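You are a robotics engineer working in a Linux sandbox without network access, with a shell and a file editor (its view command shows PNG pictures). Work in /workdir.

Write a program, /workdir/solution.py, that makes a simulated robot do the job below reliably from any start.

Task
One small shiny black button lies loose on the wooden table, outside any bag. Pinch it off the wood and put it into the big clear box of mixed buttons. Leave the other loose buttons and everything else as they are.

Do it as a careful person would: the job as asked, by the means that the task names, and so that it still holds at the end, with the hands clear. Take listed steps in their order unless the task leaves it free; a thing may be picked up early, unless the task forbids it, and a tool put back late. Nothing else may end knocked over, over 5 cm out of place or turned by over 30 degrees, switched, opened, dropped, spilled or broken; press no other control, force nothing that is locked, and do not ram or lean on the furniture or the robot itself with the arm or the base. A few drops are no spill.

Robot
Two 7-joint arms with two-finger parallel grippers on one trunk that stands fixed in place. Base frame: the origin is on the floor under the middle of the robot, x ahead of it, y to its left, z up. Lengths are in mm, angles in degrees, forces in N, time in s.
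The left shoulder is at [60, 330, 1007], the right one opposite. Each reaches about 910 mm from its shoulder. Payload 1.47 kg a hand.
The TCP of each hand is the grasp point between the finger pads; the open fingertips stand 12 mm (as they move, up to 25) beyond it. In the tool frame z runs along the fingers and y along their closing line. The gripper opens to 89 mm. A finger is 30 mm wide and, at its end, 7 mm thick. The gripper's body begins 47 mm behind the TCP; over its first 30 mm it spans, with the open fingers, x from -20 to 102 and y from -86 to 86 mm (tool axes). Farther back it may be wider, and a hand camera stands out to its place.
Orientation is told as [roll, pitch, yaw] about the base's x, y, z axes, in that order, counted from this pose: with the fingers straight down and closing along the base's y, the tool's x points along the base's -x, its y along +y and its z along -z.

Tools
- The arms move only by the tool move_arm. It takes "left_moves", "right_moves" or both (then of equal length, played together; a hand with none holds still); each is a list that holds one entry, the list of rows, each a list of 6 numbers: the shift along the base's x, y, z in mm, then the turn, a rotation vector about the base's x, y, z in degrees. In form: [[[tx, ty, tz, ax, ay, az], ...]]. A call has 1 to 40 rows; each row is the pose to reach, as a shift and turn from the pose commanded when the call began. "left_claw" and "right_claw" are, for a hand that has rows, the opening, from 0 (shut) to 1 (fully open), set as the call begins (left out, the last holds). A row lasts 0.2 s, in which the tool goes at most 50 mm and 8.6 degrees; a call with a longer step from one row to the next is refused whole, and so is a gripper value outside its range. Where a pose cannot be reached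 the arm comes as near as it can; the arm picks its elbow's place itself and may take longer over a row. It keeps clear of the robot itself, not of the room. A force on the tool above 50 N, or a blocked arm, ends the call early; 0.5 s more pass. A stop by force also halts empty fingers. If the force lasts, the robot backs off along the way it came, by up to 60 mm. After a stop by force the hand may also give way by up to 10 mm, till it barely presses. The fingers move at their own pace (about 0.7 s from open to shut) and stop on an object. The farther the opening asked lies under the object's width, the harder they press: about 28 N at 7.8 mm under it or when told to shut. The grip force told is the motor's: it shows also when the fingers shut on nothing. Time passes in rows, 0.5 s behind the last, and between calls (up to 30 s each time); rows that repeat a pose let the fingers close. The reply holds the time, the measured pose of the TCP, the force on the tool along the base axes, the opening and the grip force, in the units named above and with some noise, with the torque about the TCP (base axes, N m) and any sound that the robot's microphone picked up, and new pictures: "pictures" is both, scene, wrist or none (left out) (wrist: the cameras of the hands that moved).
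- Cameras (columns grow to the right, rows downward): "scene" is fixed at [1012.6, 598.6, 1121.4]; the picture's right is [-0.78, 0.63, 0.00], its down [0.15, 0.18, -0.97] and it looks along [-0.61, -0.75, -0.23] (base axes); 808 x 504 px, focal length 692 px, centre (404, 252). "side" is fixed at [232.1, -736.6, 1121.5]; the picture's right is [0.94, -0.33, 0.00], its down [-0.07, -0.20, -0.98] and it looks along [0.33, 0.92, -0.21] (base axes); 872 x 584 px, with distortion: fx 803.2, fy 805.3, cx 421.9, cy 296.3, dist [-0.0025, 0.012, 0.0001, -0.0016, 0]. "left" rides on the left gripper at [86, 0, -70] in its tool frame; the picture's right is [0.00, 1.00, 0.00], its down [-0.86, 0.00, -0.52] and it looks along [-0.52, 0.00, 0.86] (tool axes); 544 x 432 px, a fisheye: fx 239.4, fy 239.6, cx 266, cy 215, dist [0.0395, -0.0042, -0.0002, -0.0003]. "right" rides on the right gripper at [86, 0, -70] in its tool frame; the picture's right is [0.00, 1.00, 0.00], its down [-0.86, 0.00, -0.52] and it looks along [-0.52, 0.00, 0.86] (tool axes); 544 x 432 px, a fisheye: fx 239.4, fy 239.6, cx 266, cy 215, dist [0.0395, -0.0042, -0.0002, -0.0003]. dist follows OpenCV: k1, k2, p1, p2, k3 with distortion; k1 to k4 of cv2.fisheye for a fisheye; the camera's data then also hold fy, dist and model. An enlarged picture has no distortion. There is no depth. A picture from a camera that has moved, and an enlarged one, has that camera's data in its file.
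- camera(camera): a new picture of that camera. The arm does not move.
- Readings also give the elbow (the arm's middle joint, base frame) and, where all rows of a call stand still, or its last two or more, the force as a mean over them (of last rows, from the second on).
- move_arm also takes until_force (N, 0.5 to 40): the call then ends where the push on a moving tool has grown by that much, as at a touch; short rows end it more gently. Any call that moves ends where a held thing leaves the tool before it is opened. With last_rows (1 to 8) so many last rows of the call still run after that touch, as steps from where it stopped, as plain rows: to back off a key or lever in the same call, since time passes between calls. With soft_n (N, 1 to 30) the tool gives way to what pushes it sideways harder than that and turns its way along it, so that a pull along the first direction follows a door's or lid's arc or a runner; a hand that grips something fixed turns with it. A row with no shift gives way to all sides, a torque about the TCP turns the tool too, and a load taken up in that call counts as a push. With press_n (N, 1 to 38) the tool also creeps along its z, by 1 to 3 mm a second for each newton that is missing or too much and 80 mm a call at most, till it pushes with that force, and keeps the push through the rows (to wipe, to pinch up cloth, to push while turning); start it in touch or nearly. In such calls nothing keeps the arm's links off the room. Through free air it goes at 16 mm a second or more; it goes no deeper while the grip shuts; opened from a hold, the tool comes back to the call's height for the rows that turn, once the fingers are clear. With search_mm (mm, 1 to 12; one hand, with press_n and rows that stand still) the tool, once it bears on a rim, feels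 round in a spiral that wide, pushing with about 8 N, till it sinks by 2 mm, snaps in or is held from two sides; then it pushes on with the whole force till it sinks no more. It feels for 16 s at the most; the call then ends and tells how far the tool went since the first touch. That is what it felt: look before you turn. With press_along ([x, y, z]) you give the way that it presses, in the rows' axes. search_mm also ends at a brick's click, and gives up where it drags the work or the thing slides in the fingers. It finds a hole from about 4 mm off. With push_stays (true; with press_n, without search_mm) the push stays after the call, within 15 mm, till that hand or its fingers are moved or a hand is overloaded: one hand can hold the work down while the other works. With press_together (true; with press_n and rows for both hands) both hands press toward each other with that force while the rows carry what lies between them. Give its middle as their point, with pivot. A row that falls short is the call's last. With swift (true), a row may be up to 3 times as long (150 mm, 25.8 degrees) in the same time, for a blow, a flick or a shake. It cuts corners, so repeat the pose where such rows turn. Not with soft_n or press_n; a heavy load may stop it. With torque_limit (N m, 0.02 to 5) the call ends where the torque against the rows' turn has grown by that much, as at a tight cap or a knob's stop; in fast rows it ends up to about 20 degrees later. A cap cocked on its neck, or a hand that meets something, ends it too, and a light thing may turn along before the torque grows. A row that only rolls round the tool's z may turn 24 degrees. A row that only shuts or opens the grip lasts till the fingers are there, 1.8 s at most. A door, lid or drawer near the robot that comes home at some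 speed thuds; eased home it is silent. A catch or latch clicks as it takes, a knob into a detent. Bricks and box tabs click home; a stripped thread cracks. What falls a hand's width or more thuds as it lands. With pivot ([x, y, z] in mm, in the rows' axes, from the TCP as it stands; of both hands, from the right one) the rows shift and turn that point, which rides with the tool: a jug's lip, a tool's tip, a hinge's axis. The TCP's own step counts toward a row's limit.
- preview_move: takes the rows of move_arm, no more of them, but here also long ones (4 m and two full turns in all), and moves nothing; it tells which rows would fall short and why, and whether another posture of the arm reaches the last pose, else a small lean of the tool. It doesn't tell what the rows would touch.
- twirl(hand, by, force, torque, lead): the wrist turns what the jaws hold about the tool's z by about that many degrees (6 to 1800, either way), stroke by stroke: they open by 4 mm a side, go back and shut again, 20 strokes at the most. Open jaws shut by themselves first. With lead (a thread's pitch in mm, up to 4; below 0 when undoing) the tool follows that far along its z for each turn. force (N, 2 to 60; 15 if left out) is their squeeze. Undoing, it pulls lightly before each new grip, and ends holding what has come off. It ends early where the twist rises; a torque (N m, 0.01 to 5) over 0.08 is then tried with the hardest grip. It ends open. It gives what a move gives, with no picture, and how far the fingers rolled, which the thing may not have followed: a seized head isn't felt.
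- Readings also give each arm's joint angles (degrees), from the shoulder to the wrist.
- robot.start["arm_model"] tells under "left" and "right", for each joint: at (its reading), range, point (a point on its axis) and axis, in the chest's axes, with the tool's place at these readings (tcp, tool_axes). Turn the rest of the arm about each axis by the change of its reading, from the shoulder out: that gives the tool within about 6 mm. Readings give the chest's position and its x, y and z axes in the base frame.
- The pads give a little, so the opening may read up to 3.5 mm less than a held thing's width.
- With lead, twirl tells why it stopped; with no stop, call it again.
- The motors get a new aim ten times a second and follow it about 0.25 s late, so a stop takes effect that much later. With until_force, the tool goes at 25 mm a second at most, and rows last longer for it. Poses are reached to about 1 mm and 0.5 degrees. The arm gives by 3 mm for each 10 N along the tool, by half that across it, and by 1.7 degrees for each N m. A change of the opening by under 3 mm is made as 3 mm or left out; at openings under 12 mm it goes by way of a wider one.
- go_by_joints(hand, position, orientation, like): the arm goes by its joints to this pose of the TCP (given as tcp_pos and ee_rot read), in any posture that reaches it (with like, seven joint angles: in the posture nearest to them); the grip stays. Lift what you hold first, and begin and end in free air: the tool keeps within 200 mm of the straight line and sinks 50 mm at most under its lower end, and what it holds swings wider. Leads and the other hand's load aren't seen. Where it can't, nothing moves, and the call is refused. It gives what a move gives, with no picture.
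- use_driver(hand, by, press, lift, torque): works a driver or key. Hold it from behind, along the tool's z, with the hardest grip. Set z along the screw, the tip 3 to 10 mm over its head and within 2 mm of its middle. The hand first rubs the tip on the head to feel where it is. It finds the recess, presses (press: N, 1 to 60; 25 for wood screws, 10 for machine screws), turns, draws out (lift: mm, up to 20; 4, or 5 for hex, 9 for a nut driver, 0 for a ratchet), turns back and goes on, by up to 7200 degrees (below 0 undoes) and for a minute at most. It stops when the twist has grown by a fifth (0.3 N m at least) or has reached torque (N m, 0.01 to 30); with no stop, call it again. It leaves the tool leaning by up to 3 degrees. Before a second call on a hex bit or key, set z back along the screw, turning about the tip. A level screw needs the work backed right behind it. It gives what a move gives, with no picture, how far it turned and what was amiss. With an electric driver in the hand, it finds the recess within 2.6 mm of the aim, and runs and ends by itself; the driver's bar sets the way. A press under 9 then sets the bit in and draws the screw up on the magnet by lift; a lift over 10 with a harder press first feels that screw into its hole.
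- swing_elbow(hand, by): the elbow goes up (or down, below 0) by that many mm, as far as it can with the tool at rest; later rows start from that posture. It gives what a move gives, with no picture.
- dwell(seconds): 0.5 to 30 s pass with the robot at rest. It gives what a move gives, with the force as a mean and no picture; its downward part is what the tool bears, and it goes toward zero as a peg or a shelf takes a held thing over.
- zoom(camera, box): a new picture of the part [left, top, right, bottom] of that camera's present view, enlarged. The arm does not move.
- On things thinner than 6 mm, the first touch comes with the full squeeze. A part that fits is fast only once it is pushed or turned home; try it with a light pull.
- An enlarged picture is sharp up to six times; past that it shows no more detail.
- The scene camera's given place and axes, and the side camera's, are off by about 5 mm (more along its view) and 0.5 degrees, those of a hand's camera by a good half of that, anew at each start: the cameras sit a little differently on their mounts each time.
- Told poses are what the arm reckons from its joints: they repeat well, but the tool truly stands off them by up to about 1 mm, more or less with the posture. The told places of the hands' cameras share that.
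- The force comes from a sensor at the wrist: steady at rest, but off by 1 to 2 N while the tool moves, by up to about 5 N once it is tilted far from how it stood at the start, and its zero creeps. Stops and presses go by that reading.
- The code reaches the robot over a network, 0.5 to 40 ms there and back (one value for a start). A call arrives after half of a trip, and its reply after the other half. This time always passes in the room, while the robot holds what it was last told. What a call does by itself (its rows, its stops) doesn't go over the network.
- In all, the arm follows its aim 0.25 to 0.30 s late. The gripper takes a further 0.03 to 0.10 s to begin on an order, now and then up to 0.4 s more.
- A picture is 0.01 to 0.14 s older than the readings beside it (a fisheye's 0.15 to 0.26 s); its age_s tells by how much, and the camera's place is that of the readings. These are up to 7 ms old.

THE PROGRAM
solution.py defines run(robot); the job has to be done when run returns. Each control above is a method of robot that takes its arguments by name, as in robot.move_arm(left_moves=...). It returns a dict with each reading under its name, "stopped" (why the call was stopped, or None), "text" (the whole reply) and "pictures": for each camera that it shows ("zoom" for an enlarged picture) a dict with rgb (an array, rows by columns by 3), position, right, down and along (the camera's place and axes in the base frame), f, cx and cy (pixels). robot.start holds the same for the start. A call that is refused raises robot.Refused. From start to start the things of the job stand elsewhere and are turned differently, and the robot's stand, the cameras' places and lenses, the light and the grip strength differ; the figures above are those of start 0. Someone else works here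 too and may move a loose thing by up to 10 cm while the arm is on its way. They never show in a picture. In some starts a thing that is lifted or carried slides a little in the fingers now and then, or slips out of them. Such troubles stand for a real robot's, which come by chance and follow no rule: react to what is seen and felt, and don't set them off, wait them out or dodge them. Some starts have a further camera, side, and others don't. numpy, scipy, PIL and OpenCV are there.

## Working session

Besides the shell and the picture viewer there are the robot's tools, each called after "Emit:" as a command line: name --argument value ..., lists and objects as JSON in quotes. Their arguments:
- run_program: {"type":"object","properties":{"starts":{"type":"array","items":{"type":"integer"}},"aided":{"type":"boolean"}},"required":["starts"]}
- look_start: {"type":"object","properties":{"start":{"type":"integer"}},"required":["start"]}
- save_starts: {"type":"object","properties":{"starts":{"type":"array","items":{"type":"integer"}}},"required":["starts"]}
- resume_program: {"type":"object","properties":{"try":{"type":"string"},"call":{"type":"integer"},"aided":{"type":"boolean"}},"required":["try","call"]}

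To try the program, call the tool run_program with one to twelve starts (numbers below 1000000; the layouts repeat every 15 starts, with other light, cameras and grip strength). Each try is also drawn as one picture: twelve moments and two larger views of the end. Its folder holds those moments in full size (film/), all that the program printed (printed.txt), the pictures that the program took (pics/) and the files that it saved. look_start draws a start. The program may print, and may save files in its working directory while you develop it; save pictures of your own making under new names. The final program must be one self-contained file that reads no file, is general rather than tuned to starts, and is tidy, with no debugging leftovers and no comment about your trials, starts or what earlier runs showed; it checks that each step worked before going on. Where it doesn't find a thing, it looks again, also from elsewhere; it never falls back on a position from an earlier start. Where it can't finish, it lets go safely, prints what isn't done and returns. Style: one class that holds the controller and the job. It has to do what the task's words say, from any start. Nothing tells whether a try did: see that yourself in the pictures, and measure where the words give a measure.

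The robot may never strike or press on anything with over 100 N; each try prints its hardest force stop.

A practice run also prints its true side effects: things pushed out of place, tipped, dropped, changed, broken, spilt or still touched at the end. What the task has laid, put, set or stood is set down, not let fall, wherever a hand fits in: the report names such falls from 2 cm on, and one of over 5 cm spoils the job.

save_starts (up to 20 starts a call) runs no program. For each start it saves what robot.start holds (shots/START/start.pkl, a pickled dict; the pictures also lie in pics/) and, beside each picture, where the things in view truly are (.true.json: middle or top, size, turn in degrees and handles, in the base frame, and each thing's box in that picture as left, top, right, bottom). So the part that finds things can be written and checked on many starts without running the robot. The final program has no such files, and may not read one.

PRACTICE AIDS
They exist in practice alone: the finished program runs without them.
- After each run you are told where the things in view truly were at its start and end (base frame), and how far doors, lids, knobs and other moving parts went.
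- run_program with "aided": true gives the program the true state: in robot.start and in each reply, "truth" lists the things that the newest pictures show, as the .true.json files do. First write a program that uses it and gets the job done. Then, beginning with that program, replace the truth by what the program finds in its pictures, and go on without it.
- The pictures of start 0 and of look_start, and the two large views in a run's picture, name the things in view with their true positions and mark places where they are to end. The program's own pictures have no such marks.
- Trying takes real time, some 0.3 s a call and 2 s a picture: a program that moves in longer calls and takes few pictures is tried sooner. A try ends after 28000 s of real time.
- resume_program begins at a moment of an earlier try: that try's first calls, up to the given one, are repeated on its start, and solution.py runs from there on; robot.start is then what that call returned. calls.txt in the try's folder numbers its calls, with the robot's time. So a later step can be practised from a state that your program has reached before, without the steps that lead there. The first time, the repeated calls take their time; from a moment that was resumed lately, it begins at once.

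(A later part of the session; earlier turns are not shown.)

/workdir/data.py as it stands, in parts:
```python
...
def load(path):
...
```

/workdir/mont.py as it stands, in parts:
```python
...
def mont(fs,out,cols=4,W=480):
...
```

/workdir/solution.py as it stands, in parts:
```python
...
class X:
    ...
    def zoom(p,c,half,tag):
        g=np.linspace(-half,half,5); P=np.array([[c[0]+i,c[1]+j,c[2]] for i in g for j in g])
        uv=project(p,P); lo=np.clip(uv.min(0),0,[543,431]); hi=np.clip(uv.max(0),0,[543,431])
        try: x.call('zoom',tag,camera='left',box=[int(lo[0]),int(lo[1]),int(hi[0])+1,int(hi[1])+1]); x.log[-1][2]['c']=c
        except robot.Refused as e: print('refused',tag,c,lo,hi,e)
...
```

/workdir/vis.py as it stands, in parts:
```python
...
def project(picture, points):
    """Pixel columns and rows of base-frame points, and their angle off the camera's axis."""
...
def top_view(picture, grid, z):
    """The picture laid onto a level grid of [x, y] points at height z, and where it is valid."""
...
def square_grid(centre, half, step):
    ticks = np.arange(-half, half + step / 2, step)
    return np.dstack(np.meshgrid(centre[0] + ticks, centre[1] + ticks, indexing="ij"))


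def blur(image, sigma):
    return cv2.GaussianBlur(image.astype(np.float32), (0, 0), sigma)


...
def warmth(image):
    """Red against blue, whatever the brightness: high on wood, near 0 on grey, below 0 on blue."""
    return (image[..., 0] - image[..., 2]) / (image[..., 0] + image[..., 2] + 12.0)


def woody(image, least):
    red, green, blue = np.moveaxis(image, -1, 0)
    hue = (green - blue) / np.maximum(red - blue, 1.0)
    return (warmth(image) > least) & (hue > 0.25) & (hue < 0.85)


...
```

View /workdir/v/m.png

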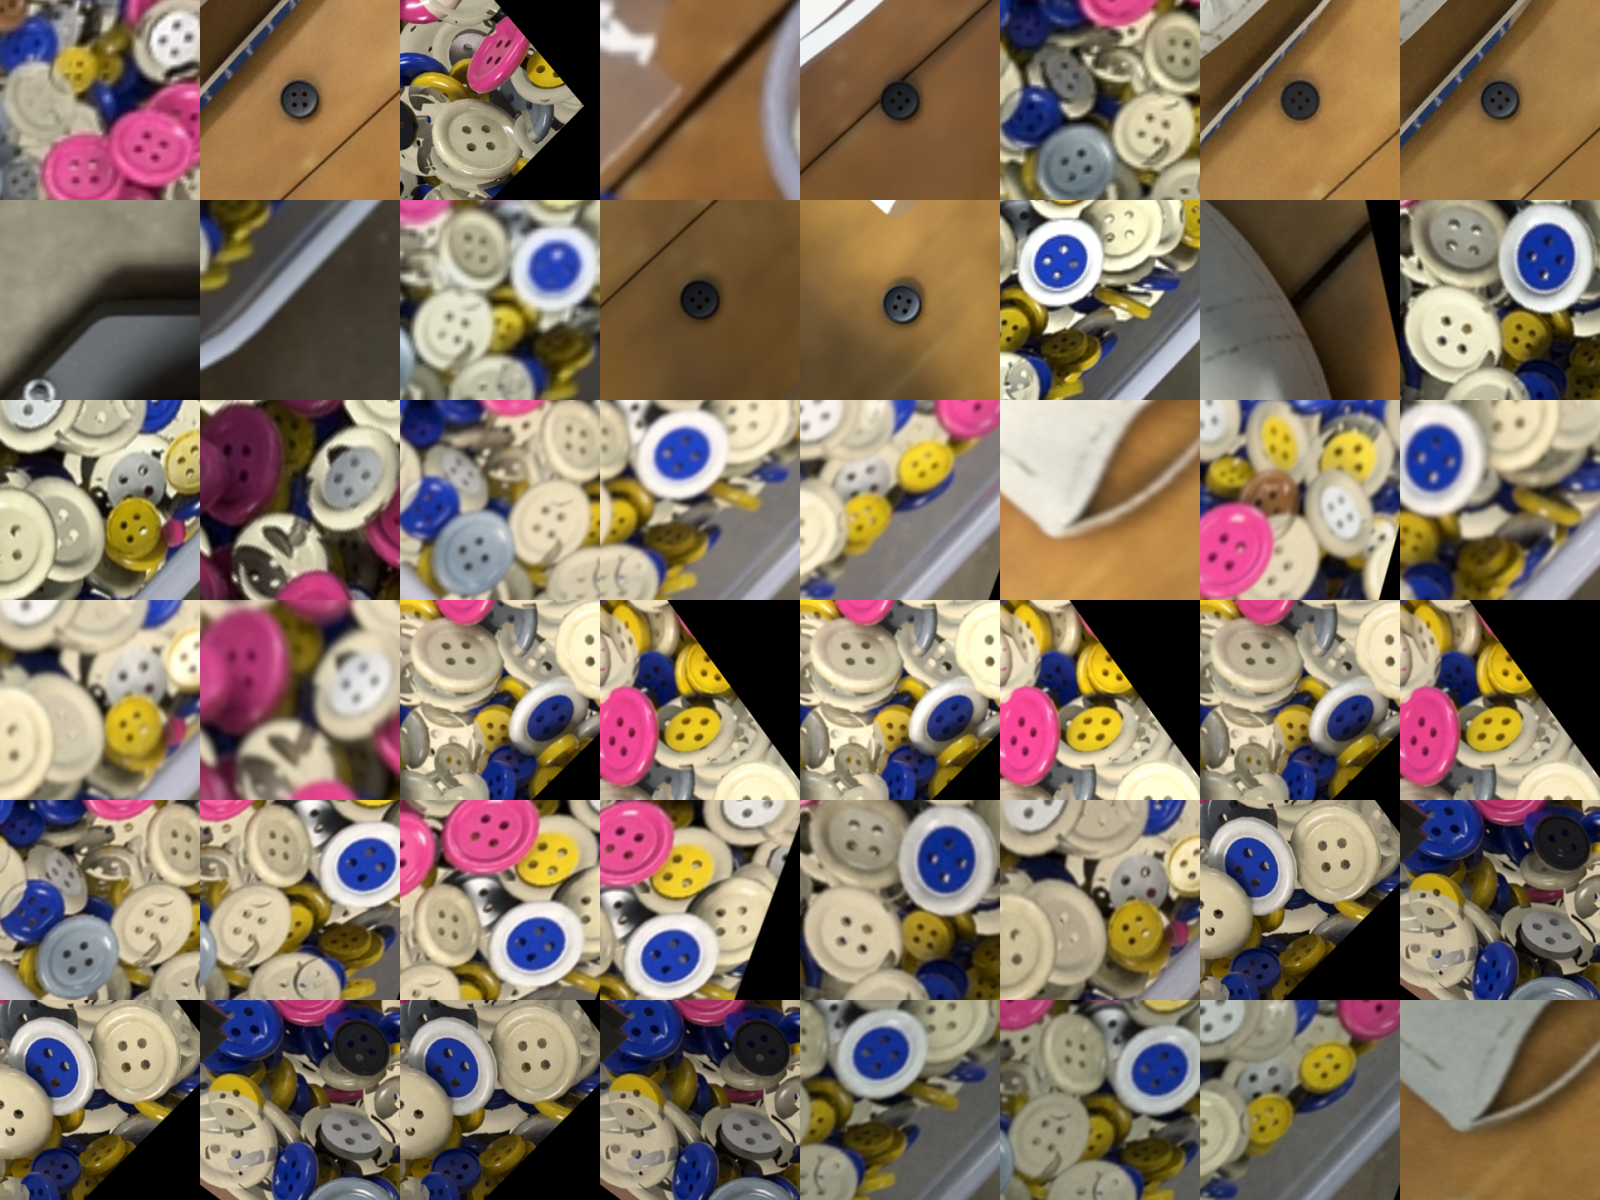

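```bash
cd /workdir; cat > t7.py <<'E'
from vis import *; from data import *; from mont import mont
ims=[]
for r in RUNS:
    d=load(r); p=d['touchz'][0]
    g=square_grid((0,0),24,.2)
    P=p['tcp']+np.dstack([g,np.full(g.shape[:2],25.3)])@p['tool'].T
    u,v,_=project(p,P); a=cv2.remap(p['rgb'],u.astype(np.float32),v.astype(np.float32),cv2.INTER_LINEAR).astype(np.float32)
    w=warmth(blur(a,1))
    a=np.clip(a*1.6,0,255).astype(np.uint8)[...,::-1].copy()
    for k in (-p['width']/2,0,p['width']/2): cv2.line(a,(int((k+24)/.2),0),(int((k+24)/.2),240),(0,255,0),1)
    cv2.line(a,(0,int((13.1+24)/.2)),(240,int((13.1+24)/.2)),(0,255,0),1)
    ims+=[a[::-1],cv2.applyColorMap(np.clip((w+.1)/.7*255,0,255).astype(np.uint8),cv2.COLORMAP_TURBO)[::-1]]
    print(r,((d['b']-p['tcp'])@p['tool']).round(1),p['width'])
mont(ims,'v/m.png',4,400)
E
python3 t7.py
```

```text
runs/008_start10 [-5.2 -0.2 24.2] 23.6
runs/008_start12 [-5.6  0.  24.7] 23.5
runs/008_start13 [-5.4  0.1 24.4] 24.0
runs/008_start14 [-5.3 -0.2 24.1] 23.7
runs/008_start19 [-5.6  0.  23.9] 23.5
runs/008_start21 [-6.   0.4 24.6] 23.6
runs/008_start7 [-5.4 -0.2 24.7] 23.6
runs/008_start9 [-5.8  0.1 24. ] 23.6
```

View /workdir/v/m.png

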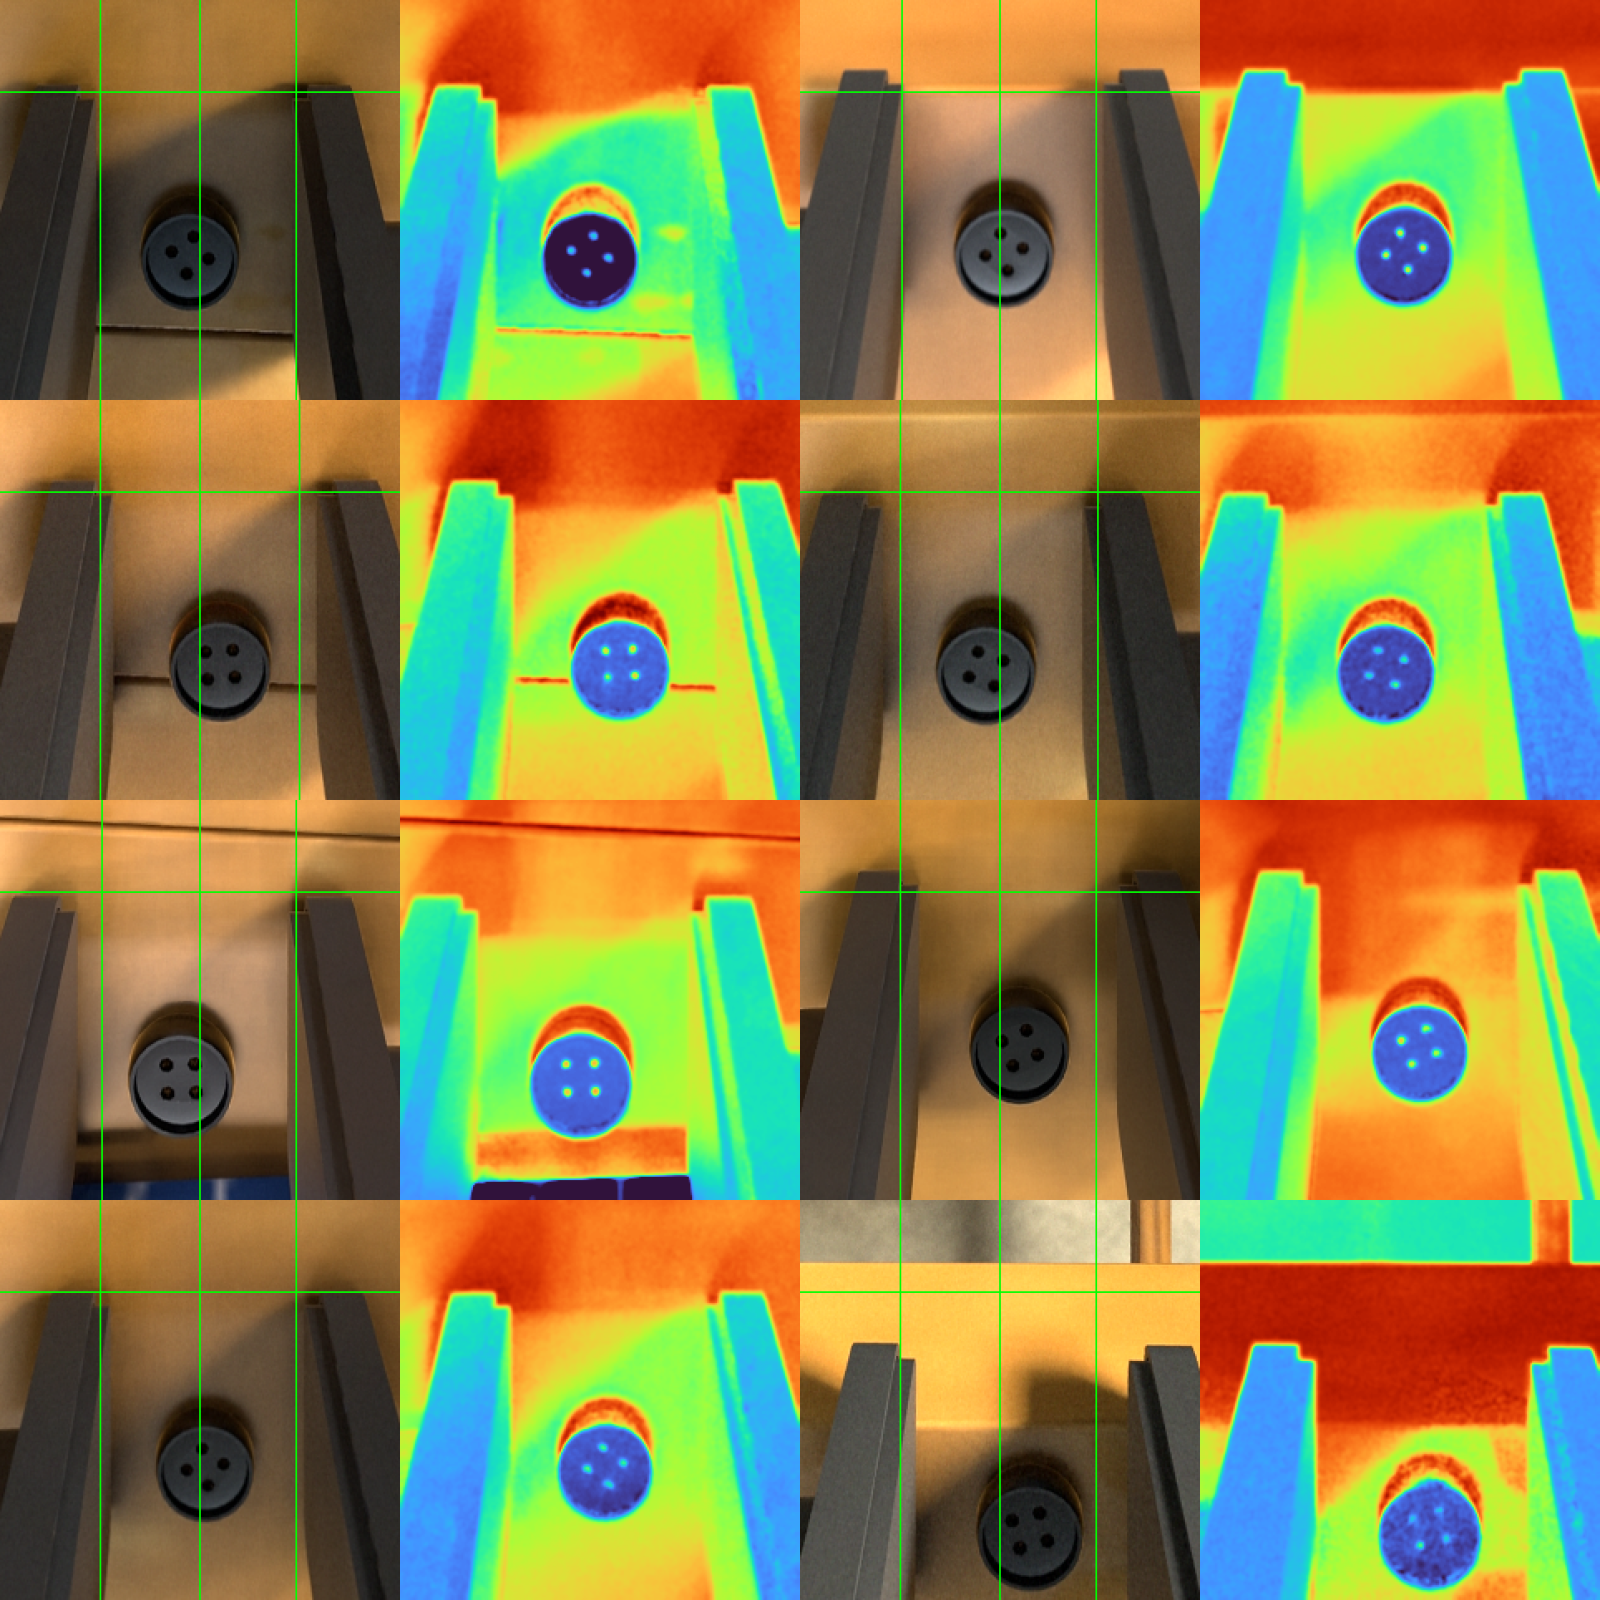

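```bash
cd /workdir; cat > t7.py <<'E'
from vis import *; from data import *; from mont import mont
def contrast(image,inner,outer):
    k=outer/outer.sum()-inner/inner.sum()
    return cv2.filter2D(image,-1,k.astype(np.float32),borderType=cv2.BORDER_REPLICATE)
np.set_printoptions(suppress=True,precision=2)
for r in RUNS:
    d=load(r); p=d['touchz'][0]
    step=.25; g=square_grid((0,0),30,step)
    P=p['tcp']+np.dstack([g,np.full(g.shape[:2],25.3)])@p['tool'].T
    u,v,_=project(p,P); a=cv2.remap(p['rgb'],u.astype(np.float32),v.astype(np.float32),cv2.INTER_LINEAR).astype(np.float32)
    w=warmth(blur(a,1))
    x,y=g[...,0],np.abs(g[...,1])-p['width']/2
    tips=(x<13.1)&(x>9)&(y>1)&(y<7); around=(x<16)&(x>9)&(y>-3)&(y<11)&~((x<13.1)&(y>0)&(y<7.5))
    s=contrast(w,tips,around)*(np.abs(g).max(-1)<9); i=np.unravel_index(s.argmax(),s.shape); e=g[i]; s1=s[i]
    rad=np.hypot(g[...,0],g[...,1]); s=contrast(w,rad<5.7,(rad>6.5)&(rad<8))*(np.abs(g[...,1]-e[1])<p['width']/2-4)*(np.abs(g[...,0]-e[0])<16)
    j=np.unravel_index(s.argmax(),s.shape)
    print(r,e,s1.round(2),'btn',g[j]-e+[2.35,0],s[j].round(2),'true',((d['b']-p['tcp'])@p['tool'])[:2])
import pickle
for s in range(15):
    S=pickle.load(open(f'shots/{s}/start.pkl','rb'))
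    p=S['pictures']['left']; from scipy.spatial.transform import Rotation as Rot
    p['tool']=Rot.from_euler('xyz',S['left_ee_rot'],degrees=True).as_matrix()@R0
    g=square_grid((450,200),350,4); a,ok=top_view(p,g,740); a=blur(a,1); w=warmth(a)
    T=[t for t in __import__('json').load(open(glob.glob(f'shots/{s}/pics/*left.true.json')[0]))] if 0 else None
    m=woody(a,.3)&ok; lev=np.median(w[m]); fl=ok&((g[...,0]+g[...,1])<480)&(a.sum(-1)>100)
    print(s,np.round(S['left_tcp_pos']),np.round(S['right_tcp_pos']),'wood',np.percentile(w[m],[5,50,95]),'floor',np.percentile(w[fl],[50,90,99]))
E
python3 t7.py
```

```text
runs/008_start10 [ 0.25 -0.5 ] 0.27 btn [-5.4 -0.5] 0.34 true [-5.16 -0.19]
runs/008_start12 [2.25 0.5 ] 0.36 btn [-6.9  0. ] 0.35 true [-5.63  0.02]
runs/008_start13 [1.  2.5] 0.26 btn [-7.15  0.  ] 0.36 true [-5.39  0.09]
runs/008_start14 [-0.75 -1.5 ] 0.28 btn [-5.9  0. ] 0.35 true [-5.26 -0.2 ]
runs/008_start19 [-1.25 -1.75] 0.18 btn [-6.9 -0.5] 0.35 true [-5.57  0.  ]
runs/008_start21 [2.  2.5] 0.25 btn [-6.15  0.  ] 0.39 true [-6.04  0.45]
runs/008_start7 [-0.5   1.25] 0.28 btn [-5.9 -0.5] 0.33 true [-5.37 -0.23]
runs/008_start9 [-7.    2.75] 0.35 btn [-6.9  1. ] 0.35 true [-5.78  0.14]
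0 [ 405.  223. 1070.] [ 379.  -94. 1116.] wood [0.33 0.4  0.49] floor [0.08 0.08 0.09]
1 [ 411.  213. 1115.] [ 380.  -94. 1058.] wood [0.33 0.42 0.5 ] floor [0.12 0.16 0.19]
2 [ 356.  163. 1106.] [ 376. -109. 1074.] wood [0.31 0.38 0.44] floor [0.07 0.08 0.09]
3 [ 388.  252. 1074.] [ 385.  -69. 1054.] wood [0.35 0.46 0.55] floor [0.1  0.13 0.15]
4 [ 420.  194. 1130.] [ 448. -115. 1039.] wood [0.33 0.41 0.49] floor [0.11 0.12 0.14]
5 [ 451.  351. 1071.] [ 455.  -84. 1048.] wood [0.33 0.43 0.53] floor [0.1  0.11 0.12]
6 [ 394.  243. 1096.] [ 386.  -65. 1137.] wood [0.33 0.42 0.51] floor [0.1  0.11 0.14]
7 [ 396.  239. 1114.] [ 376. -110. 1136.] wood [0.34 0.44 0.52] floor [0.13 0.15 0.18]
8 [ 362.  288. 1110.] [ 514.  -64. 1036.] wood [0.33 0.45 0.52] floor [0.13 0.15 0.16]
9 [ 420.  193. 1133.] [ 379.  -98. 1129.] wood [0.34 0.47 0.56] floor [0.13 0.15 0.16]
10 [ 388.  253. 1122.] [ 379.  -97. 1063.] wood [0.34 0.43 0.51] floor [0.08 0.1  0.11]
11 [ 420.  194. 1083.] [ 377. -105. 1102.] wood [0.34 0.42 0.5 ] floor [0.09 0.11 0.12]
12 [ 375.  114. 1131.] [ 466. -189. 1047.] wood [0.33 0.42 0.48] floor [0.12 0.15 0.16]
13 [ 416.  202. 1040.] [ 371. -124. 1112.] wood [0.35 0.44 0.51] floor [0.14 0.16 0.18]
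14 [ 424.  188. 1123.] [ 382.  -87. 1102.] wood [0.34 0.41 0.47] floor [0.1  0.11 0.11]
```

```bash
cd /workdir; cp solution.py explore8.py; cat > job.py <<'E'
"""Pinch the loose black button off the table and set it down in the box of mixed buttons.

The left hand does the job; the right one stands aside and keeps its camera on the box.
Lengths are in mm, angles in degrees and forces in N.
"""
import cv2
import numpy as np
from scipy import ndimage
from scipy.spatial.transform import Rotation

# The things of the job.
BUTTON_WIDTH, BUTTON_THICKNESS = 12.0, 3.0
BOX_SIZE, BOX_HEIGHT = np.array([262.0, 178.0]), 78.0

# The hand, in tool axes.
TOOL_DOWN = np.diag([-1.0, 1.0, -1.0])
CAMERA_MOUNT = np.array([86.0, 0.0, -70.0])
FULL_OPENING, OPENING = 89.0, 24.0
TIP = 25.3  # how far the fingertips stand beyond the TCP at small openings
FINGER_WIDTH, FINGER_THICKNESS = 30.0, 7.0
TIP_EDGE = 13.1  # x of the fingertips' outline as the hand's camera sees it
# Its parts as (height over the fingertips, least x, most x, half width along y).
HAND_PARTS = [(0, -15, 15, 19), (17, -15, 15, 27), (38, -20, 20, 45), (45, -20, 20, 58),
              (72, -30, 40, 62), (85, -30, 102, 62)]

# Where the hands look from, as (x, y, yaw); the left hand's places come in stereo pairs.
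LOOK_Z = 1040.0
WATCH_POST = (450.0, -310.0, 0.0)
LOOKOUTS = [((610.0, 120.0, 0.0), (510.0, 190.0, 0.0)),
            ((720.0, 220.0, 0.0), (640.0, 320.0, 0.0)),
            ((430.0, 300.0, 90.0), (400.0, 180.0, 90.0)),
            ((620.0, -20.0, 0.0), (500.0, 0.0, 0.0))]
MAP_CENTRE, MAP_HALF, MAP_STEP = (620.0, 100.0), 480.0, 3.0

WOOD, FILM = 0.28, 0.12  # least warmth of bare wood, and of wood seen through film
CLEARANCE = 10.0  # kept between the moving hand and whatever is under it
HOVER = BOX_HEIGHT + 25.0  # fingertips this high pass over everything on the table
TOUCH = 3.0
ATTEMPTS = 12


def turn(yaw):
    cos, sin = np.cos(np.radians(yaw)), np.sin(np.radians(yaw))
    return np.array([[cos, -sin], [sin, cos]])


def tool_plane(yaw):
    """The x and y axes of the upright tool, as columns in the base's x and y."""
    return turn(yaw) @ TOOL_DOWN[:2, :2]


def square_grid(centre, half, step):
    ticks = np.arange(-half, half + step / 2, step)
    return np.dstack(np.meshgrid(centre[0] + ticks, centre[1] + ticks, indexing="ij"))


def at_height(points, z):
    return np.concatenate([points, np.full((*np.shape(points)[:-1], 1), z)], axis=-1)


def sample(layer, grid, points):
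    """The values that a layer over a square grid has at these points."""
    cells = (points - grid[0, 0]) / (grid[1, 0, 0] - grid[0, 0, 0])
    return ndimage.map_coordinates(layer, np.moveaxis(cells, -1, 0), order=0, mode="nearest")


def peak(score):
    return np.unravel_index(np.argmax(score), score.shape)


def blur(image, sigma):
    return cv2.GaussianBlur(image.astype(np.float32), (0, 0), sigma)


def mean_under(image, mask):
    """For each pixel, the image's mean under the mask centred on it."""
    kernel = (mask / mask.sum()).astype(np.float32)
    return cv2.filter2D(image.astype(np.float32), -1, kernel, borderType=cv2.BORDER_CONSTANT)


def morph(mask, operation, diameter):
    size = int(round(diameter)) | 1
    disc = cv2.getStructuringElement(cv2.MORPH_ELLIPSE, (size, size))
    return cv2.morphologyEx(mask.astype(np.uint8), operation, disc) > 0


def warmth(image):
    """Red against blue, whatever the brightness: high on wood, 0 on grey, below 0 on blue."""
    return (image[..., 0] - image[..., 2]) / (image[..., 0] + image[..., 2] + 12.0)


def woody(image, least=WOOD):
    red, green, blue = np.moveaxis(image, -1, 0)
    hue = (green - blue) / np.maximum(red - blue, 1.0)
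    return (warmth(image) > least) & (hue > 0.25) & (hue < 0.85)


def detail(image, fine, coarse):
    grey = np.log(image.mean(axis=-1) + 12.0)
    return blur(grey, fine) - blur(grey, coarse)


def project(picture, points):
    """Pixel columns and rows of base-frame points, and whether they lie in the picture."""
    axes = np.array([picture["right"], picture["down"], picture["along"]])
    x, y, z = np.moveaxis((points - picture["position"]) @ axes.T, -1, 0)
    radius = np.hypot(x, y) + 1e-9
    angle = np.arctan2(radius, z)
    if picture.get("model") == "fisheye":
        reach = angle * np.polyval([*picture["dist"][::-1], 1.0], angle ** 2)
    else:
        reach = radius / np.maximum(z, 1e-3)
    column = picture["cx"] + picture["f"] * reach * x / radius
    row = picture["cy"] + picture.get("fy", picture["f"]) * reach * y / radius
    rows, columns = picture["rgb"].shape[:2]
    inside = (column > 0) & (column < columns - 1) & (row > 0) & (row < rows - 1)
    return column, row, inside & (angle < np.radians(61.0))


def behind_hand(picture, points):
    """Which points the hand, opened to OPENING, hides from its own camera."""
    x, y, z = np.moveaxis((points - picture["position"]) @ picture["tool"], -1, 0)
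    scale = (CAMERA_MOUNT[0] - FINGER_WIDTH / 2) / np.maximum(-x, 1e-6)
    across, depth = np.abs(y * scale), CAMERA_MOUNT[2] + z * scale
    fingers = across < np.interp(depth, [-30, -15, 5, TIP], [62, 34, 29, 22])
    return (depth < -30) | (fingers & (depth < TIP + 5))


def colours_at(picture, points):
    column, row, inside = project(picture, points)
    image = cv2.remap(picture["rgb"], np.float32(column), np.float32(row), cv2.INTER_LINEAR)
    return image.astype(np.float32), inside


def top_view(picture, grid, z):
    """The picture laid onto a level grid at height z, and where it shows that grid."""
    points = at_height(grid, z)
    image, inside = colours_at(picture, points)
    return image, inside & ~behind_hand(picture, points)


def likeness(pair, grid, z):
    """How well two pictures agree at each grid point, if what they show there is at height z."""
    (first, seen_first), (second, seen_second) = (top_view(p, grid, z) for p in pair)
    a, b = detail(first, 0.7, 4.0), detail(second, 0.7, 4.0)
    spread = np.sqrt((blur(a * a, 3.0) + 1e-4) * (blur(b * b, 3.0) + 1e-4))
    return blur(a * b, 3.0) / spread * (seen_first & seen_second), woody(first) & woody(second)


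def table_height(pair, grid):
    """The height at which the wood in two pictures agrees best, or None."""
    levels = np.arange(LOOK_Z - 500.0, LOOK_Z - 150.0, 3.0)
    scores = []
    for z in levels:
        agreement, wood = likeness(pair, grid, z)
        scores.append(agreement[wood].sum() / max(wood.sum(), 2000))
    return levels[np.argmax(scores)] if max(scores) > 0.4 else None


def fit_box(picture, grid, table_z):
    """(score, middle, yaw) of the best bright rim of the box's size around a busy filling."""
    step = grid[1, 0, 0] - grid[0, 0, 0]
    image, seen = top_view(picture, grid, table_z + BOX_HEIGHT)
    slope = np.gradient(blur(np.log(image[..., 2] + 15.0), 3.0 / step), step)
    hessian = np.array([np.gradient(part, step) for part in slope])
    busy = np.sqrt(blur(detail(image, 1.5 / step, 6.0 / step) ** 2, 6.0 / step)) * seen
    busy = np.minimum(busy / np.percentile(busy[seen], 95), 1.0)
    around = square_grid((0.0, 0.0), 56 * step, step)
    best = (0.0, None, None)
    for yaw in range(-90, 90, 2):
        outward = np.abs(around @ turn(yaw)) - BOX_SIZE / 2
        bends = [np.einsum("i,ijkl,j->kl", axis, hessian, axis) for axis in turn(yaw).T]
        rim = 0.0
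        for across, along in ((0, 1), (1, 0)):
            ridge = np.clip((-bends[across] - np.abs(bends[along])) / 0.005, 0.0, 1.0) * seen
            sides = (np.abs(outward[..., across] + 4.0) < 2.0) & (outward[..., along] < -30.0)
            rim = rim + mean_under(ridge, sides) / 2
        score = rim * mean_under(busy, (outward < -25.0).all(axis=-1))
        if score.max() > best[0]:
            best = (score.max(), grid[peak(score)], yaw)
    return best


def black_buttons(picture, centre, half, table_z):
    """Every dark, colourless spot of the button's size that has wood or film around it."""
    step = 0.4
    grid = square_grid(centre, half, step)
    image, seen = top_view(picture, grid, table_z + BUTTON_THICKNESS)
    image = blur(image, 1.0)
    red = image[..., 0]
    ground = cv2.morphologyEx(red, cv2.MORPH_CLOSE, np.ones((int(22 / step),) * 2, np.uint8))
    black = seen & (red < 0.62 * ground) & (warmth(image) < 0.2)
    black = morph(morph(black, cv2.MORPH_CLOSE, 2.0 / step), cv2.MORPH_OPEN, 2.0 / step)
    labels = ndimage.label(black)[0]
    pad, found = int(9 / step), []
    for label, bounds in enumerate(ndimage.find_objects(labels), 1):
        window = tuple(slice(max(part.start - pad, 0), part.stop + pad) for part in bounds)
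        spot, patch = labels[window] == label, image[window]
        points = grid[window][spot]
        if not 20.0 < len(points) * step ** 2 < 260.0:
            continue
        spread, axes = np.linalg.eigh(np.cov(points.T))
        width, length = 4 * np.sqrt(np.abs(spread))
        distance = ndimage.distance_transform_edt(~spot) * step
        ring = (distance > 2.5) & (distance < 7.0)
        colour = np.median(patch[spot], axis=0)
        if (9.5 < length < 21.0 and -0.2 < warmth(colour) < 0.13
                and colour.max() < 0.62 * np.median(patch[ring], axis=0).mean()
                and seen[window][ring].mean() > 0.9 and woody(patch, FILM)[ring].mean() > 0.7):
            found.append({"place": points.mean(axis=0), "width": width, "axis": axes[:, 1],
                          "on_wood": woody(patch)[ring].mean()})
    return found


def between_jaws(picture, opening, on_edge):
    """The button's tool x and y, measured from the fingertips that rest around it, or None."""
    grid = square_grid((0.0, 0.0), 32.0, 0.25)
    points = picture["tcp"] + at_height(grid, TIP) @ picture["tool"].T
    warm = warmth(blur(colours_at(picture, points)[0], 1.0))
    x, y = np.moveaxis(grid, -1, 0)
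    back, out = TIP_EDGE - x, np.abs(y) - opening / 2
    tips = (back > 0) & (back < 4) & (out > 0) & (out < FINGER_THICKNESS)
    beside = (back > -3) & (back < 4) & (out > -3) & (out < FINGER_THICKNESS + 4) & ~tips
    score = (mean_under(warm, beside) - mean_under(warm, tips)) * (np.abs(grid).max(axis=-1) < 10)
    if score.max() < 0.08:
        return None
    camera_error = grid[peak(score)]
    if on_edge:
        outline, parallax = np.maximum(np.abs(x) - 6.5, np.abs(y) - BUTTON_THICKNESS / 2), 5.5
    else:
        outline, parallax = np.hypot(x, y) - BUTTON_WIDTH / 2, 3.0
    places = grid - camera_error + [parallax, 0.0]
    in_gap = (np.abs(places) < [FINGER_WIDTH / 2 + 3, opening / 2 - 3]).all(axis=-1)
    score = (mean_under(warm, (outline > 0.5) & (outline < 2)) - mean_under(warm, outline < 0))
    score *= in_gap
    return places[peak(score)] if score.max() > 0.12 else None


def hand_underside(yaw, margin):
    """Points under the hand's parts, from the TCP, and their heights over the fingertips."""
    points = square_grid((0.0, 0.0), 120.0, MAP_STEP).reshape(-1, 2)
    x, y = (points @ tool_plane(yaw)).T
    heights = np.full(len(points), np.inf)
    for height, least, most, half in reversed(HAND_PARTS):
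        heights[(x > least - margin) & (x < most + margin) & (np.abs(y) < half + margin)] = height
    return points[np.isfinite(heights)], heights[np.isfinite(heights)]


class GiveUp(Exception):
    """The job cannot be finished; the message says what is not done."""


class ButtonJob:
    def __init__(self, robot):
        self.robot = robot
        self.state = robot.start
        self.yaw = 0.0
        self.grip_aim = None
        self.map = square_grid(MAP_CENTRE, MAP_HALF, MAP_STEP)
        self.table_z = None
        self.wood = np.zeros(self.map.shape[:2], bool)
        self.relief = np.full(self.map.shape[:2], np.nan)
        self.inland = None
        self.box = None
        self.missed_yaws = []

    # Moving

    def tcp(self, hand="left"):
        return np.array(self.state[f"{hand}_tcp_pos"], float)

    def attitude(self, hand="left"):
        return Rotation.from_euler("xyz", self.state[f"{hand}_ee_rot"], degrees=True)

    def tip_height(self):
        return self.tcp()[2] - TIP - self.table_z

    def over(self, place, height):
        """The TCP position that puts the fingertips this high over a place on the table."""
        return np.array([*place, self.table_z + height + TIP])

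    def rows(self, points, yaw, hand="left", step=45.0):
        """Rows that take a hand through these TCP positions, upright and turned to this yaw."""
        twist = Rotation.from_euler("z", yaw, degrees=True) * self.attitude(hand).inv()
        twist = twist.as_rotvec(degrees=True)
        corners = np.vstack([self.tcp(hand), points]) - self.tcp(hand)
        least = np.linalg.norm(twist) / 8.0 / (len(corners) - 1)
        shifts = []
        for start, end in zip(corners, corners[1:]):
            count = int(max(np.linalg.norm(end - start) / step, least)) + 1
            shifts.extend(np.linspace(start, end, count + 1)[1:])
        return np.hstack([shifts, np.linspace(np.zeros(3), twist, len(shifts) + 1)[1:]]).tolist()

    def play(self, rows, hand="left", opening=None, **options):
        """Play rows on one hand; returns why the call stopped early, if it did."""
        options[f"{hand}_moves"] = [rows]
        if opening is not None:
            options[f"{hand}_claw"] = opening / FULL_OPENING
        self.state = self.robot.move_arm(**options)
        return self.state["stopped"]

    def move(self, points, yaw=None, step=45.0, **options):
        self.yaw = self.yaw if yaw is None else yaw
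        return self.play(self.rows(points, self.yaw, step=step), **options)

    def travel(self, points, yaw=None, **options):
        """A move through free air, in which nothing may stop the hand."""
        stopped = self.move(points, yaw, **options)
        if stopped:
            raise GiveUp(f"the hand was stopped on its way ({stopped})")

    def stay(self, count=1, **options):
        return self.play([[0.0] * 6] * count, **options)

    def rise(self, height=HOVER, **options):
        if self.table_z is not None and self.tip_height() < height - 2.0:
            self.move(self.over(self.tcp()[:2], height), **options)

    def feel_down(self, lowest):
        """Go straight down till the fingers touch; False if they meet nothing over `lowest`."""
        return bool(self.move(self.over(self.tcp()[:2], lowest), step=4.0, until_force=TOUCH))

    def holding(self):
        return (self.grip_aim is not None
                and self.grip_aim + 1.2 < self.state["left_gripper_width"] < BUTTON_WIDTH + 2.0)

    # Looking

    def placed(self, picture, hand):
        return {**picture, "tcp": self.tcp(hand), "tool": self.attitude(hand).as_matrix() @ TOOL_DOWN}

    def look(self, hand="left"):
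        """A picture from a hand's camera, once the arms have come to rest."""
        self.state = self.robot.dwell(seconds=0.5)
        return self.placed(self.robot.camera(camera=hand)["pictures"][hand], hand)

    def look_from(self, lookout):
        self.rise()
        self.travel([*lookout[:2], LOOK_Z], lookout[2], opening=OPENING)
        return self.look()

    def enlarge(self, picture, centre, half, z):
        """A sharp picture of a level square in the left camera's view, or None if out of view."""
        column, row, inside = project(picture, at_height(square_grid(centre, half, half / 10), z))
        if inside.mean() < 0.15:
            return None
        box = [int(column[inside].min()), int(row[inside].min()),
               int(column[inside].max()) + 1, int(row[inside].max()) + 1]
        return self.placed(self.robot.zoom(camera="left", box=box)["pictures"]["zoom"], "left")

    def map_table(self, pair):
        """Add a stereo pair to the maps of the wood, the table's edge and what stands on it."""
        if self.table_z is None:
            self.table_z = table_height(pair, self.map)
        if self.table_z is None:
            return
        for picture in pair:
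            image, seen = top_view(picture, self.map, self.table_z)
            self.wood |= seen & woody(blur(image, 0.7))
        labels, count = ndimage.label(morph(self.wood, cv2.MORPH_OPEN, 15.0 / MAP_STEP))
        areas = np.bincount(labels.ravel(), weights=labels.ravel() > 0)
        boards = np.argwhere((areas > 0.1 * areas.max())[labels])[:, ::-1].astype(np.int32)
        table = cv2.fillConvexPoly(np.zeros(labels.shape, np.uint8), cv2.convexHull(boards), 1)
        self.inland = MAP_STEP * (ndimage.distance_transform_edt(table)
                                  - ndimage.distance_transform_edt(1 - table))
        heights = np.arange(0.0, BOX_HEIGHT + 8.0, 4.0)
        agreement = np.array([likeness(pair, self.map, self.table_z + h)[0] for h in heights])
        measured = np.where(agreement.max(axis=0) > 0.6, heights[agreement.argmax(axis=0)], np.nan)
        self.relief = np.fmin(self.relief, measured)

    def find_box(self):
        """Place the box by the right hand's camera, or else by the left one's."""
        for hand in ("right", "left"):
            score, middle, yaw = fit_box(self.look(hand), self.map, self.table_z)
            if score > 0.4:
                self.box = (middle, yaw)
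                return True
        return False

    def outside_box(self, points):
        """How far points lie outside the box's rim, seen from above; below 0 inside."""
        middle, yaw = self.box
        return (np.abs((points - middle) @ turn(yaw)) - BOX_SIZE / 2).max(axis=-1)

    def obstacles(self):
        """The map of how high things stand; what could not be measured counts as tall."""
        heights = np.nan_to_num(self.relief, nan=BOX_HEIGHT)
        heights[self.wood | (self.inland < 2 * MAP_STEP)] = 0.0
        heights = ndimage.median_filter(heights, size=5)
        heights[self.outside_box(self.map) < 0.0] = BOX_HEIGHT
        return np.minimum(heights, BOX_HEIGHT)

    def survey(self):
        self.play(self.rows([*WATCH_POST[:2], LOOK_Z + 60.0], WATCH_POST[2], "right"), "right", OPENING)
        for lookouts in LOOKOUTS:
            self.map_table([self.look_from(lookout) for lookout in lookouts])
            if self.table_z is not None and self.find_box():
                return
        raise GiveUp("the box of buttons was not found on the table; nothing was touched")

    def best_button(self, picture, centre, half, least_on_wood):
        buttons = [button for button in black_buttons(picture, centre, half, self.table_z)
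                   if button["on_wood"] >= least_on_wood and self.outside_box(button["place"]) > -10.0
                   and sample(self.inland, self.map, button["place"][None])[0] > -5.0]
        return max(buttons, key=lambda button: button["on_wood"], default=None)

    def scan(self, least_on_wood):
        """Go through the wood in view, tile by tile, for the button."""
        picture = self.look()
        pitch = 0.6 * (picture["position"][2] - self.table_z)
        ahead = picture["position"][:2] + 0.2 * pitch * turn(self.yaw)[:, 0]
        tiles = square_grid(ahead, pitch, pitch).reshape(-1, 2)
        half = pitch / 2 + 20.0
        for centre in sorted(tiles, key=lambda tile: np.linalg.norm(tile - ahead)):
            image, seen = top_view(picture, square_grid(centre, pitch / 2, 3.0), self.table_z)
            if (seen & woody(image)).mean() < 0.02:
                continue
            tile = self.enlarge(picture, centre, half, self.table_z)
            button = tile and self.best_button(tile, centre, half, least_on_wood)
            if button:
                return button
        return None

    def search(self, least_on_wood):
        """Look for the button on the table from where the hand is, then from every lookout."""
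        button = self.scan(least_on_wood)
        for lookouts in LOOKOUTS:
            pair = []
            for lookout in lookouts:
                if button:
                    break
                pair.append(self.look_from(lookout))
                button = self.scan(least_on_wood)
            if len(pair) == 2:
                self.map_table(pair)
        return button

    # Pinching

    def plan_pinch(self, picture, button, on_edge):
        """The yaw, and the button's place along the pads, that leave the hand the most room."""
        place, step = button["place"], 0.5
        grid = square_grid(place, 45.0, step)
        image, seen = top_view(picture, grid, self.table_z)
        warm = warmth(blur(image, 1.0))
        distance = np.linalg.norm(grid - place, axis=-1)
        ground = np.median(warm[(distance > 9.0) & (distance < 14.0)])
        foreign = seen & (warm < 0.72 * ground) & (distance > 9.0)
        foreign = morph(foreign, cv2.MORPH_OPEN, 1.5 / step) | (distance > 60.0)
        crowding = np.clip(1.0 - ndimage.distance_transform_edt(~foreign) * step / 5.0, 0.0, 1.0)
        sweep = square_grid((0.0, 0.0), OPENING / 2 + FINGER_THICKNESS, 1.0).reshape(-1, 2)
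        sweep = sweep[np.abs(sweep[:, 0]) <= FINGER_WIDTH / 2]
        obstacles = self.obstacles()
        plans = []
        for yaw in range(-40, 136, 5):
            axes = tool_plane(yaw)
            points, heights = hand_underside(yaw, 0.0)
            points, heights = points[heights > 20.0], heights[heights > 20.0]
            # A button that shoots out of the jaws goes along their closing line.
            shot = sample(self.inland, self.map, place + np.outer([-40.0, 40.0], axes[:, 1])).min()
            cost = max(50.0 - shot, 0.0) / 5.0 + abs(yaw - 45.0) / 60.0
            cost += sum(abs(yaw - missed) < 15.0 for missed in self.missed_yaws)
            if on_edge:
                cost += 1000.0 * (button["axis"] @ axes[:, 1]) ** 2
            for offset in range(-9, 10):
                centre = place - offset * axes[:, 0]
                clash = sample(obstacles, self.map, centre + points) - heights
                crowd = sample(crowding, grid, centre + sweep @ axes.T).sum()
                plans.append((cost + offset ** 2 / 12.0 + crowd / 8.0
                              + np.maximum(clash, 0.0).sum() / 20.0, yaw, offset))
        return min(plans)[1:]

    def straddle(self, place, yaw, offset, on_edge):
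        """Stand the open fingers on the table on both sides of the button."""
        axes = tool_plane(yaw)
        self.travel(self.over(place - offset * axes[:, 0], HOVER), yaw)
        for _ in range(3):
            if not self.feel_down(-20.0) or self.tip_height() > 18.0:
                return False
            tips = self.tcp() - [0.0, 0.0, TIP]
            picture = self.enlarge(self.look(), tips[:2], 30.0, tips[2])
            seen = between_jaws(picture, self.state["left_gripper_width"], on_edge)
            if seen is None:
                return False
            error = seen - [offset, 0.0]
            if np.abs(error).max() < 2.5:
                self.table_z = tips[2]
                return True
            self.travel([self.tcp() + [0.0, 0.0, 16.0], self.tcp() + [*(axes @ error), 16.0]])
        return False

    def pinch(self, button, least_on_wood):
        """Look at the button from straight above, then take it between the fingertips."""
        self.rise()
        place = button["place"]
        self.travel(self.over(place - CAMERA_MOUNT[0] * tool_plane(self.yaw)[:, 0], HOVER), opening=OPENING)
        picture = self.enlarge(self.look(), place, 70.0, self.table_z)
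        button = picture and self.best_button(picture, place, 40.0, least_on_wood)
        if not button:
            return False
        on_edge = button["width"] < BUTTON_WIDTH / 2
        span = BUTTON_THICKNESS if on_edge else BUTTON_WIDTH
        yaw, offset = self.plan_pinch(picture, button, on_edge)
        if self.straddle(button["place"], yaw, offset, on_edge):
            self.grip_aim = max(span - SQUEEZE, 0.0)
            self.stay(press_n=TOUCH)
            self.stay(4, opening=self.grip_aim, press_n=TOUCH)
            if self.holding() and abs(self.state["left_gripper_width"] - span) < 2.0:
                return True
            self.let_go()
        self.missed_yaws.append(yaw)
        return False

    def let_go(self):
        self.grip_aim = None
        self.stay(3, opening=OPENING)

    # Carrying

    def spot_in_box(self):
        """The place well inside the rim that is nearest to the hand."""
        middle, yaw = self.box
        room = BOX_SIZE / 2 - [60.0, 70.0]
        return middle + turn(yaw) @ np.clip((self.tcp()[:2] - middle) @ turn(yaw), -room, room)

    def route(self, goal):
        """TCP positions of a low way to the goal, round tall things and back from the edge."""
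        obstacles = self.obstacles()
        lowest = np.zeros_like(obstacles)
        points, heights = hand_underside(self.yaw, CLEARANCE)
        for height in np.unique(heights):
            cells = np.rint(points[heights == height] / MAP_STEP).astype(int) + 40
            footprint = np.zeros((81, 81), np.uint8)
            footprint[tuple(cells.T)] = 1
            lowest = np.maximum(lowest, cv2.dilate(obstacles, footprint) - height)
        toll = 1.0 + lowest / 10.0 + np.clip(50.0 - self.inland, 0.0, None) / 15.0
        start = self.tcp()[:2]
        bends = square_grid((start + goal) / 2, 240.0, 15.0).reshape(-1, 1, 2)
        t = np.linspace(0.0, 1.0, 121)[:, None]
        curves = (1 - t) ** 2 * start + 2 * t * (1 - t) * bends + t ** 2 * goal
        steps = np.linalg.norm(np.gradient(curves, axis=1), axis=-1)
        best = np.argmin((sample(toll, self.map, curves) * steps).sum(axis=1))
        curve, way = curves[best], np.cumsum(steps[best])
        needed = sample(lowest, self.map, curve) + CLEARANCE
        count = int(way[-1] / 25.0) + 1
        points = []
        for stop in np.linspace(way[0], way[-1], count + 1):
            near = np.abs(way - stop) <= way[-1] / count
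            points.append(self.over(curve[np.abs(way - stop).argmin()], needed[near].max()))
        return points

    def carry(self):
        """Take the pinched button over the rim, keeping it low till then."""
        self.find_box()
        goal = self.spot_in_box()
        stopped = self.move(self.route(goal))
        if not self.holding():
            return False
        if stopped or np.linalg.norm(self.tcp()[:2] - goal) > 20.0:
            raise GiveUp(f"the hand did not get over the box ({stopped or 'out of reach'})")
        return True

    def set_down(self):
        """Lower the button onto the others, let go and draw the fingers out gently."""
        touched = self.feel_down(15.0)
        if not self.holding():
            return False
        if not touched or self.tip_height() > BOX_HEIGHT - 3.0:
            raise GiveUp("the fingers did not come to rest on the buttons in the box")
        self.grip_aim = None
        self.stay(5, opening=self.state["left_gripper_width"] + 8.0)
        self.rise(BOX_HEIGHT, step=3.0)
        return True

    def run(self):
        self.survey()
        least_on_wood, in_box = 0.6, False
        for _ in range(ATTEMPTS):
            button = self.search(least_on_wood)
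            if not button:
                raise GiveUp("no loose black button was found on the table")
            if self.pinch(button, least_on_wood):
                least_on_wood = 0.0
                if self.carry() and self.set_down():
                    self.rise()
                    self.robot.dwell(seconds=8.0)
                    self.look_from(LOOKOUTS[0][1])
                    return
                self.rise()
                self.let_go()
                if self.outside_box(self.tcp()[:2]) < -20:
                    print("lost over box")
                    self.robot.dwell(seconds=8.0)
                    self.look_from(LOOKOUTS[0][1])
                    return
            self.rise()
        raise GiveUp("the button would not stay in the fingers")


SQUEEZE = 12.0


def run(robot):
    try:
        ButtonJob(robot).run()
    except GiveUp as reason:
        print("Not done:", reason)
E
cat > devwrap.py <<'E'


# ---- development wrapper ----
import pickle, time as _time, sys as _sys
_run = run
class _Proxy:
    def __init__(s, r):
        s._r = r; s.start = r.start; s.Refused = r.Refused; s.log = [("start", "start", {}, r.start)]; s.f = open("log.txt", "w")
    def __getattr__(s, n):
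        def f(**k):
            fr = _sys._getframe(1); names = []
            while fr and fr.f_code.co_name != "run": names.append(fr.f_code.co_name); fr = fr.f_back
            tag = "/".join(x for x in names[::-1] if x not in ("play", "<listcomp>", "move"))
            o = getattr(s._r, n)(**k)
            s.log.append((tag, n, k, o))
            b = [t["centre"] for t in o.get("truth", []) or [] if "black" in t["name"]][:1]
            rows = len((k.get("left_moves") or [[]])[0])
            print(len(s.log) - 1, tag, n, rows or "", o.get("time_s"), o.get("stopped") or "", o.get("left_tcp_pos", ""), o.get("left_ee_rot", [""] * 3)[2], o.get("left_contact_force", ""), o.get("left_gripper_width", ""), o.get("left_gripper_force", ""), b or "", file=s.f, flush=True)
            return o
        return f
def _trace(cls, name, px, show=False):
    g = getattr(cls, name) if cls else globals()[name]
    def w(*a, **k):
        r = g(*a, **k)
        with np.printoptions(precision=1, suppress=True):
            extra = ""
            if name in ("carry", "set_down", "pinch"):
                j = a[0]; extra = f"h={j.tip_height():.0f} w={j.state['left_gripper_width']} out={j.outside_box(j.tcp()[:2]):.0f}"
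                px.short.append(f"{name}:{'ok' if r else 'NO(' + extra + ')'}")
            print("   >>", name, np.array(r).round(0).tolist() if name == "route" else r, extra, file=px.f, flush=True)
        return r
    if cls: setattr(cls, name, w)
    else: globals()[name] = w
def run(robot):
    px = _Proxy(robot); px.short = []
    for n in ("plan_pinch", "route", "best_button", "carry", "set_down", "pinch"): _trace(ButtonJob, n, px)
    for n in ("between_jaws", "fit_box", "table_height"): _trace(None, n, px)
    try: _run(px)
    finally:
        print(" ".join(px.short))
        for t, n, k, o in px.log:
            for p in o.get("pictures", {}).values(): p["rgb"] = cv2.imencode(".jpg", p["rgb"], [1, 97])[1]
        pickle.dump(px.log, open("log.pkl", "wb"))
E
cat job.py devwrap.py > solution.py; python3 -c "import solution"; df -h . | tail -1
```

```text
/dev/vda        252G  2.2G   79G   3% /
```

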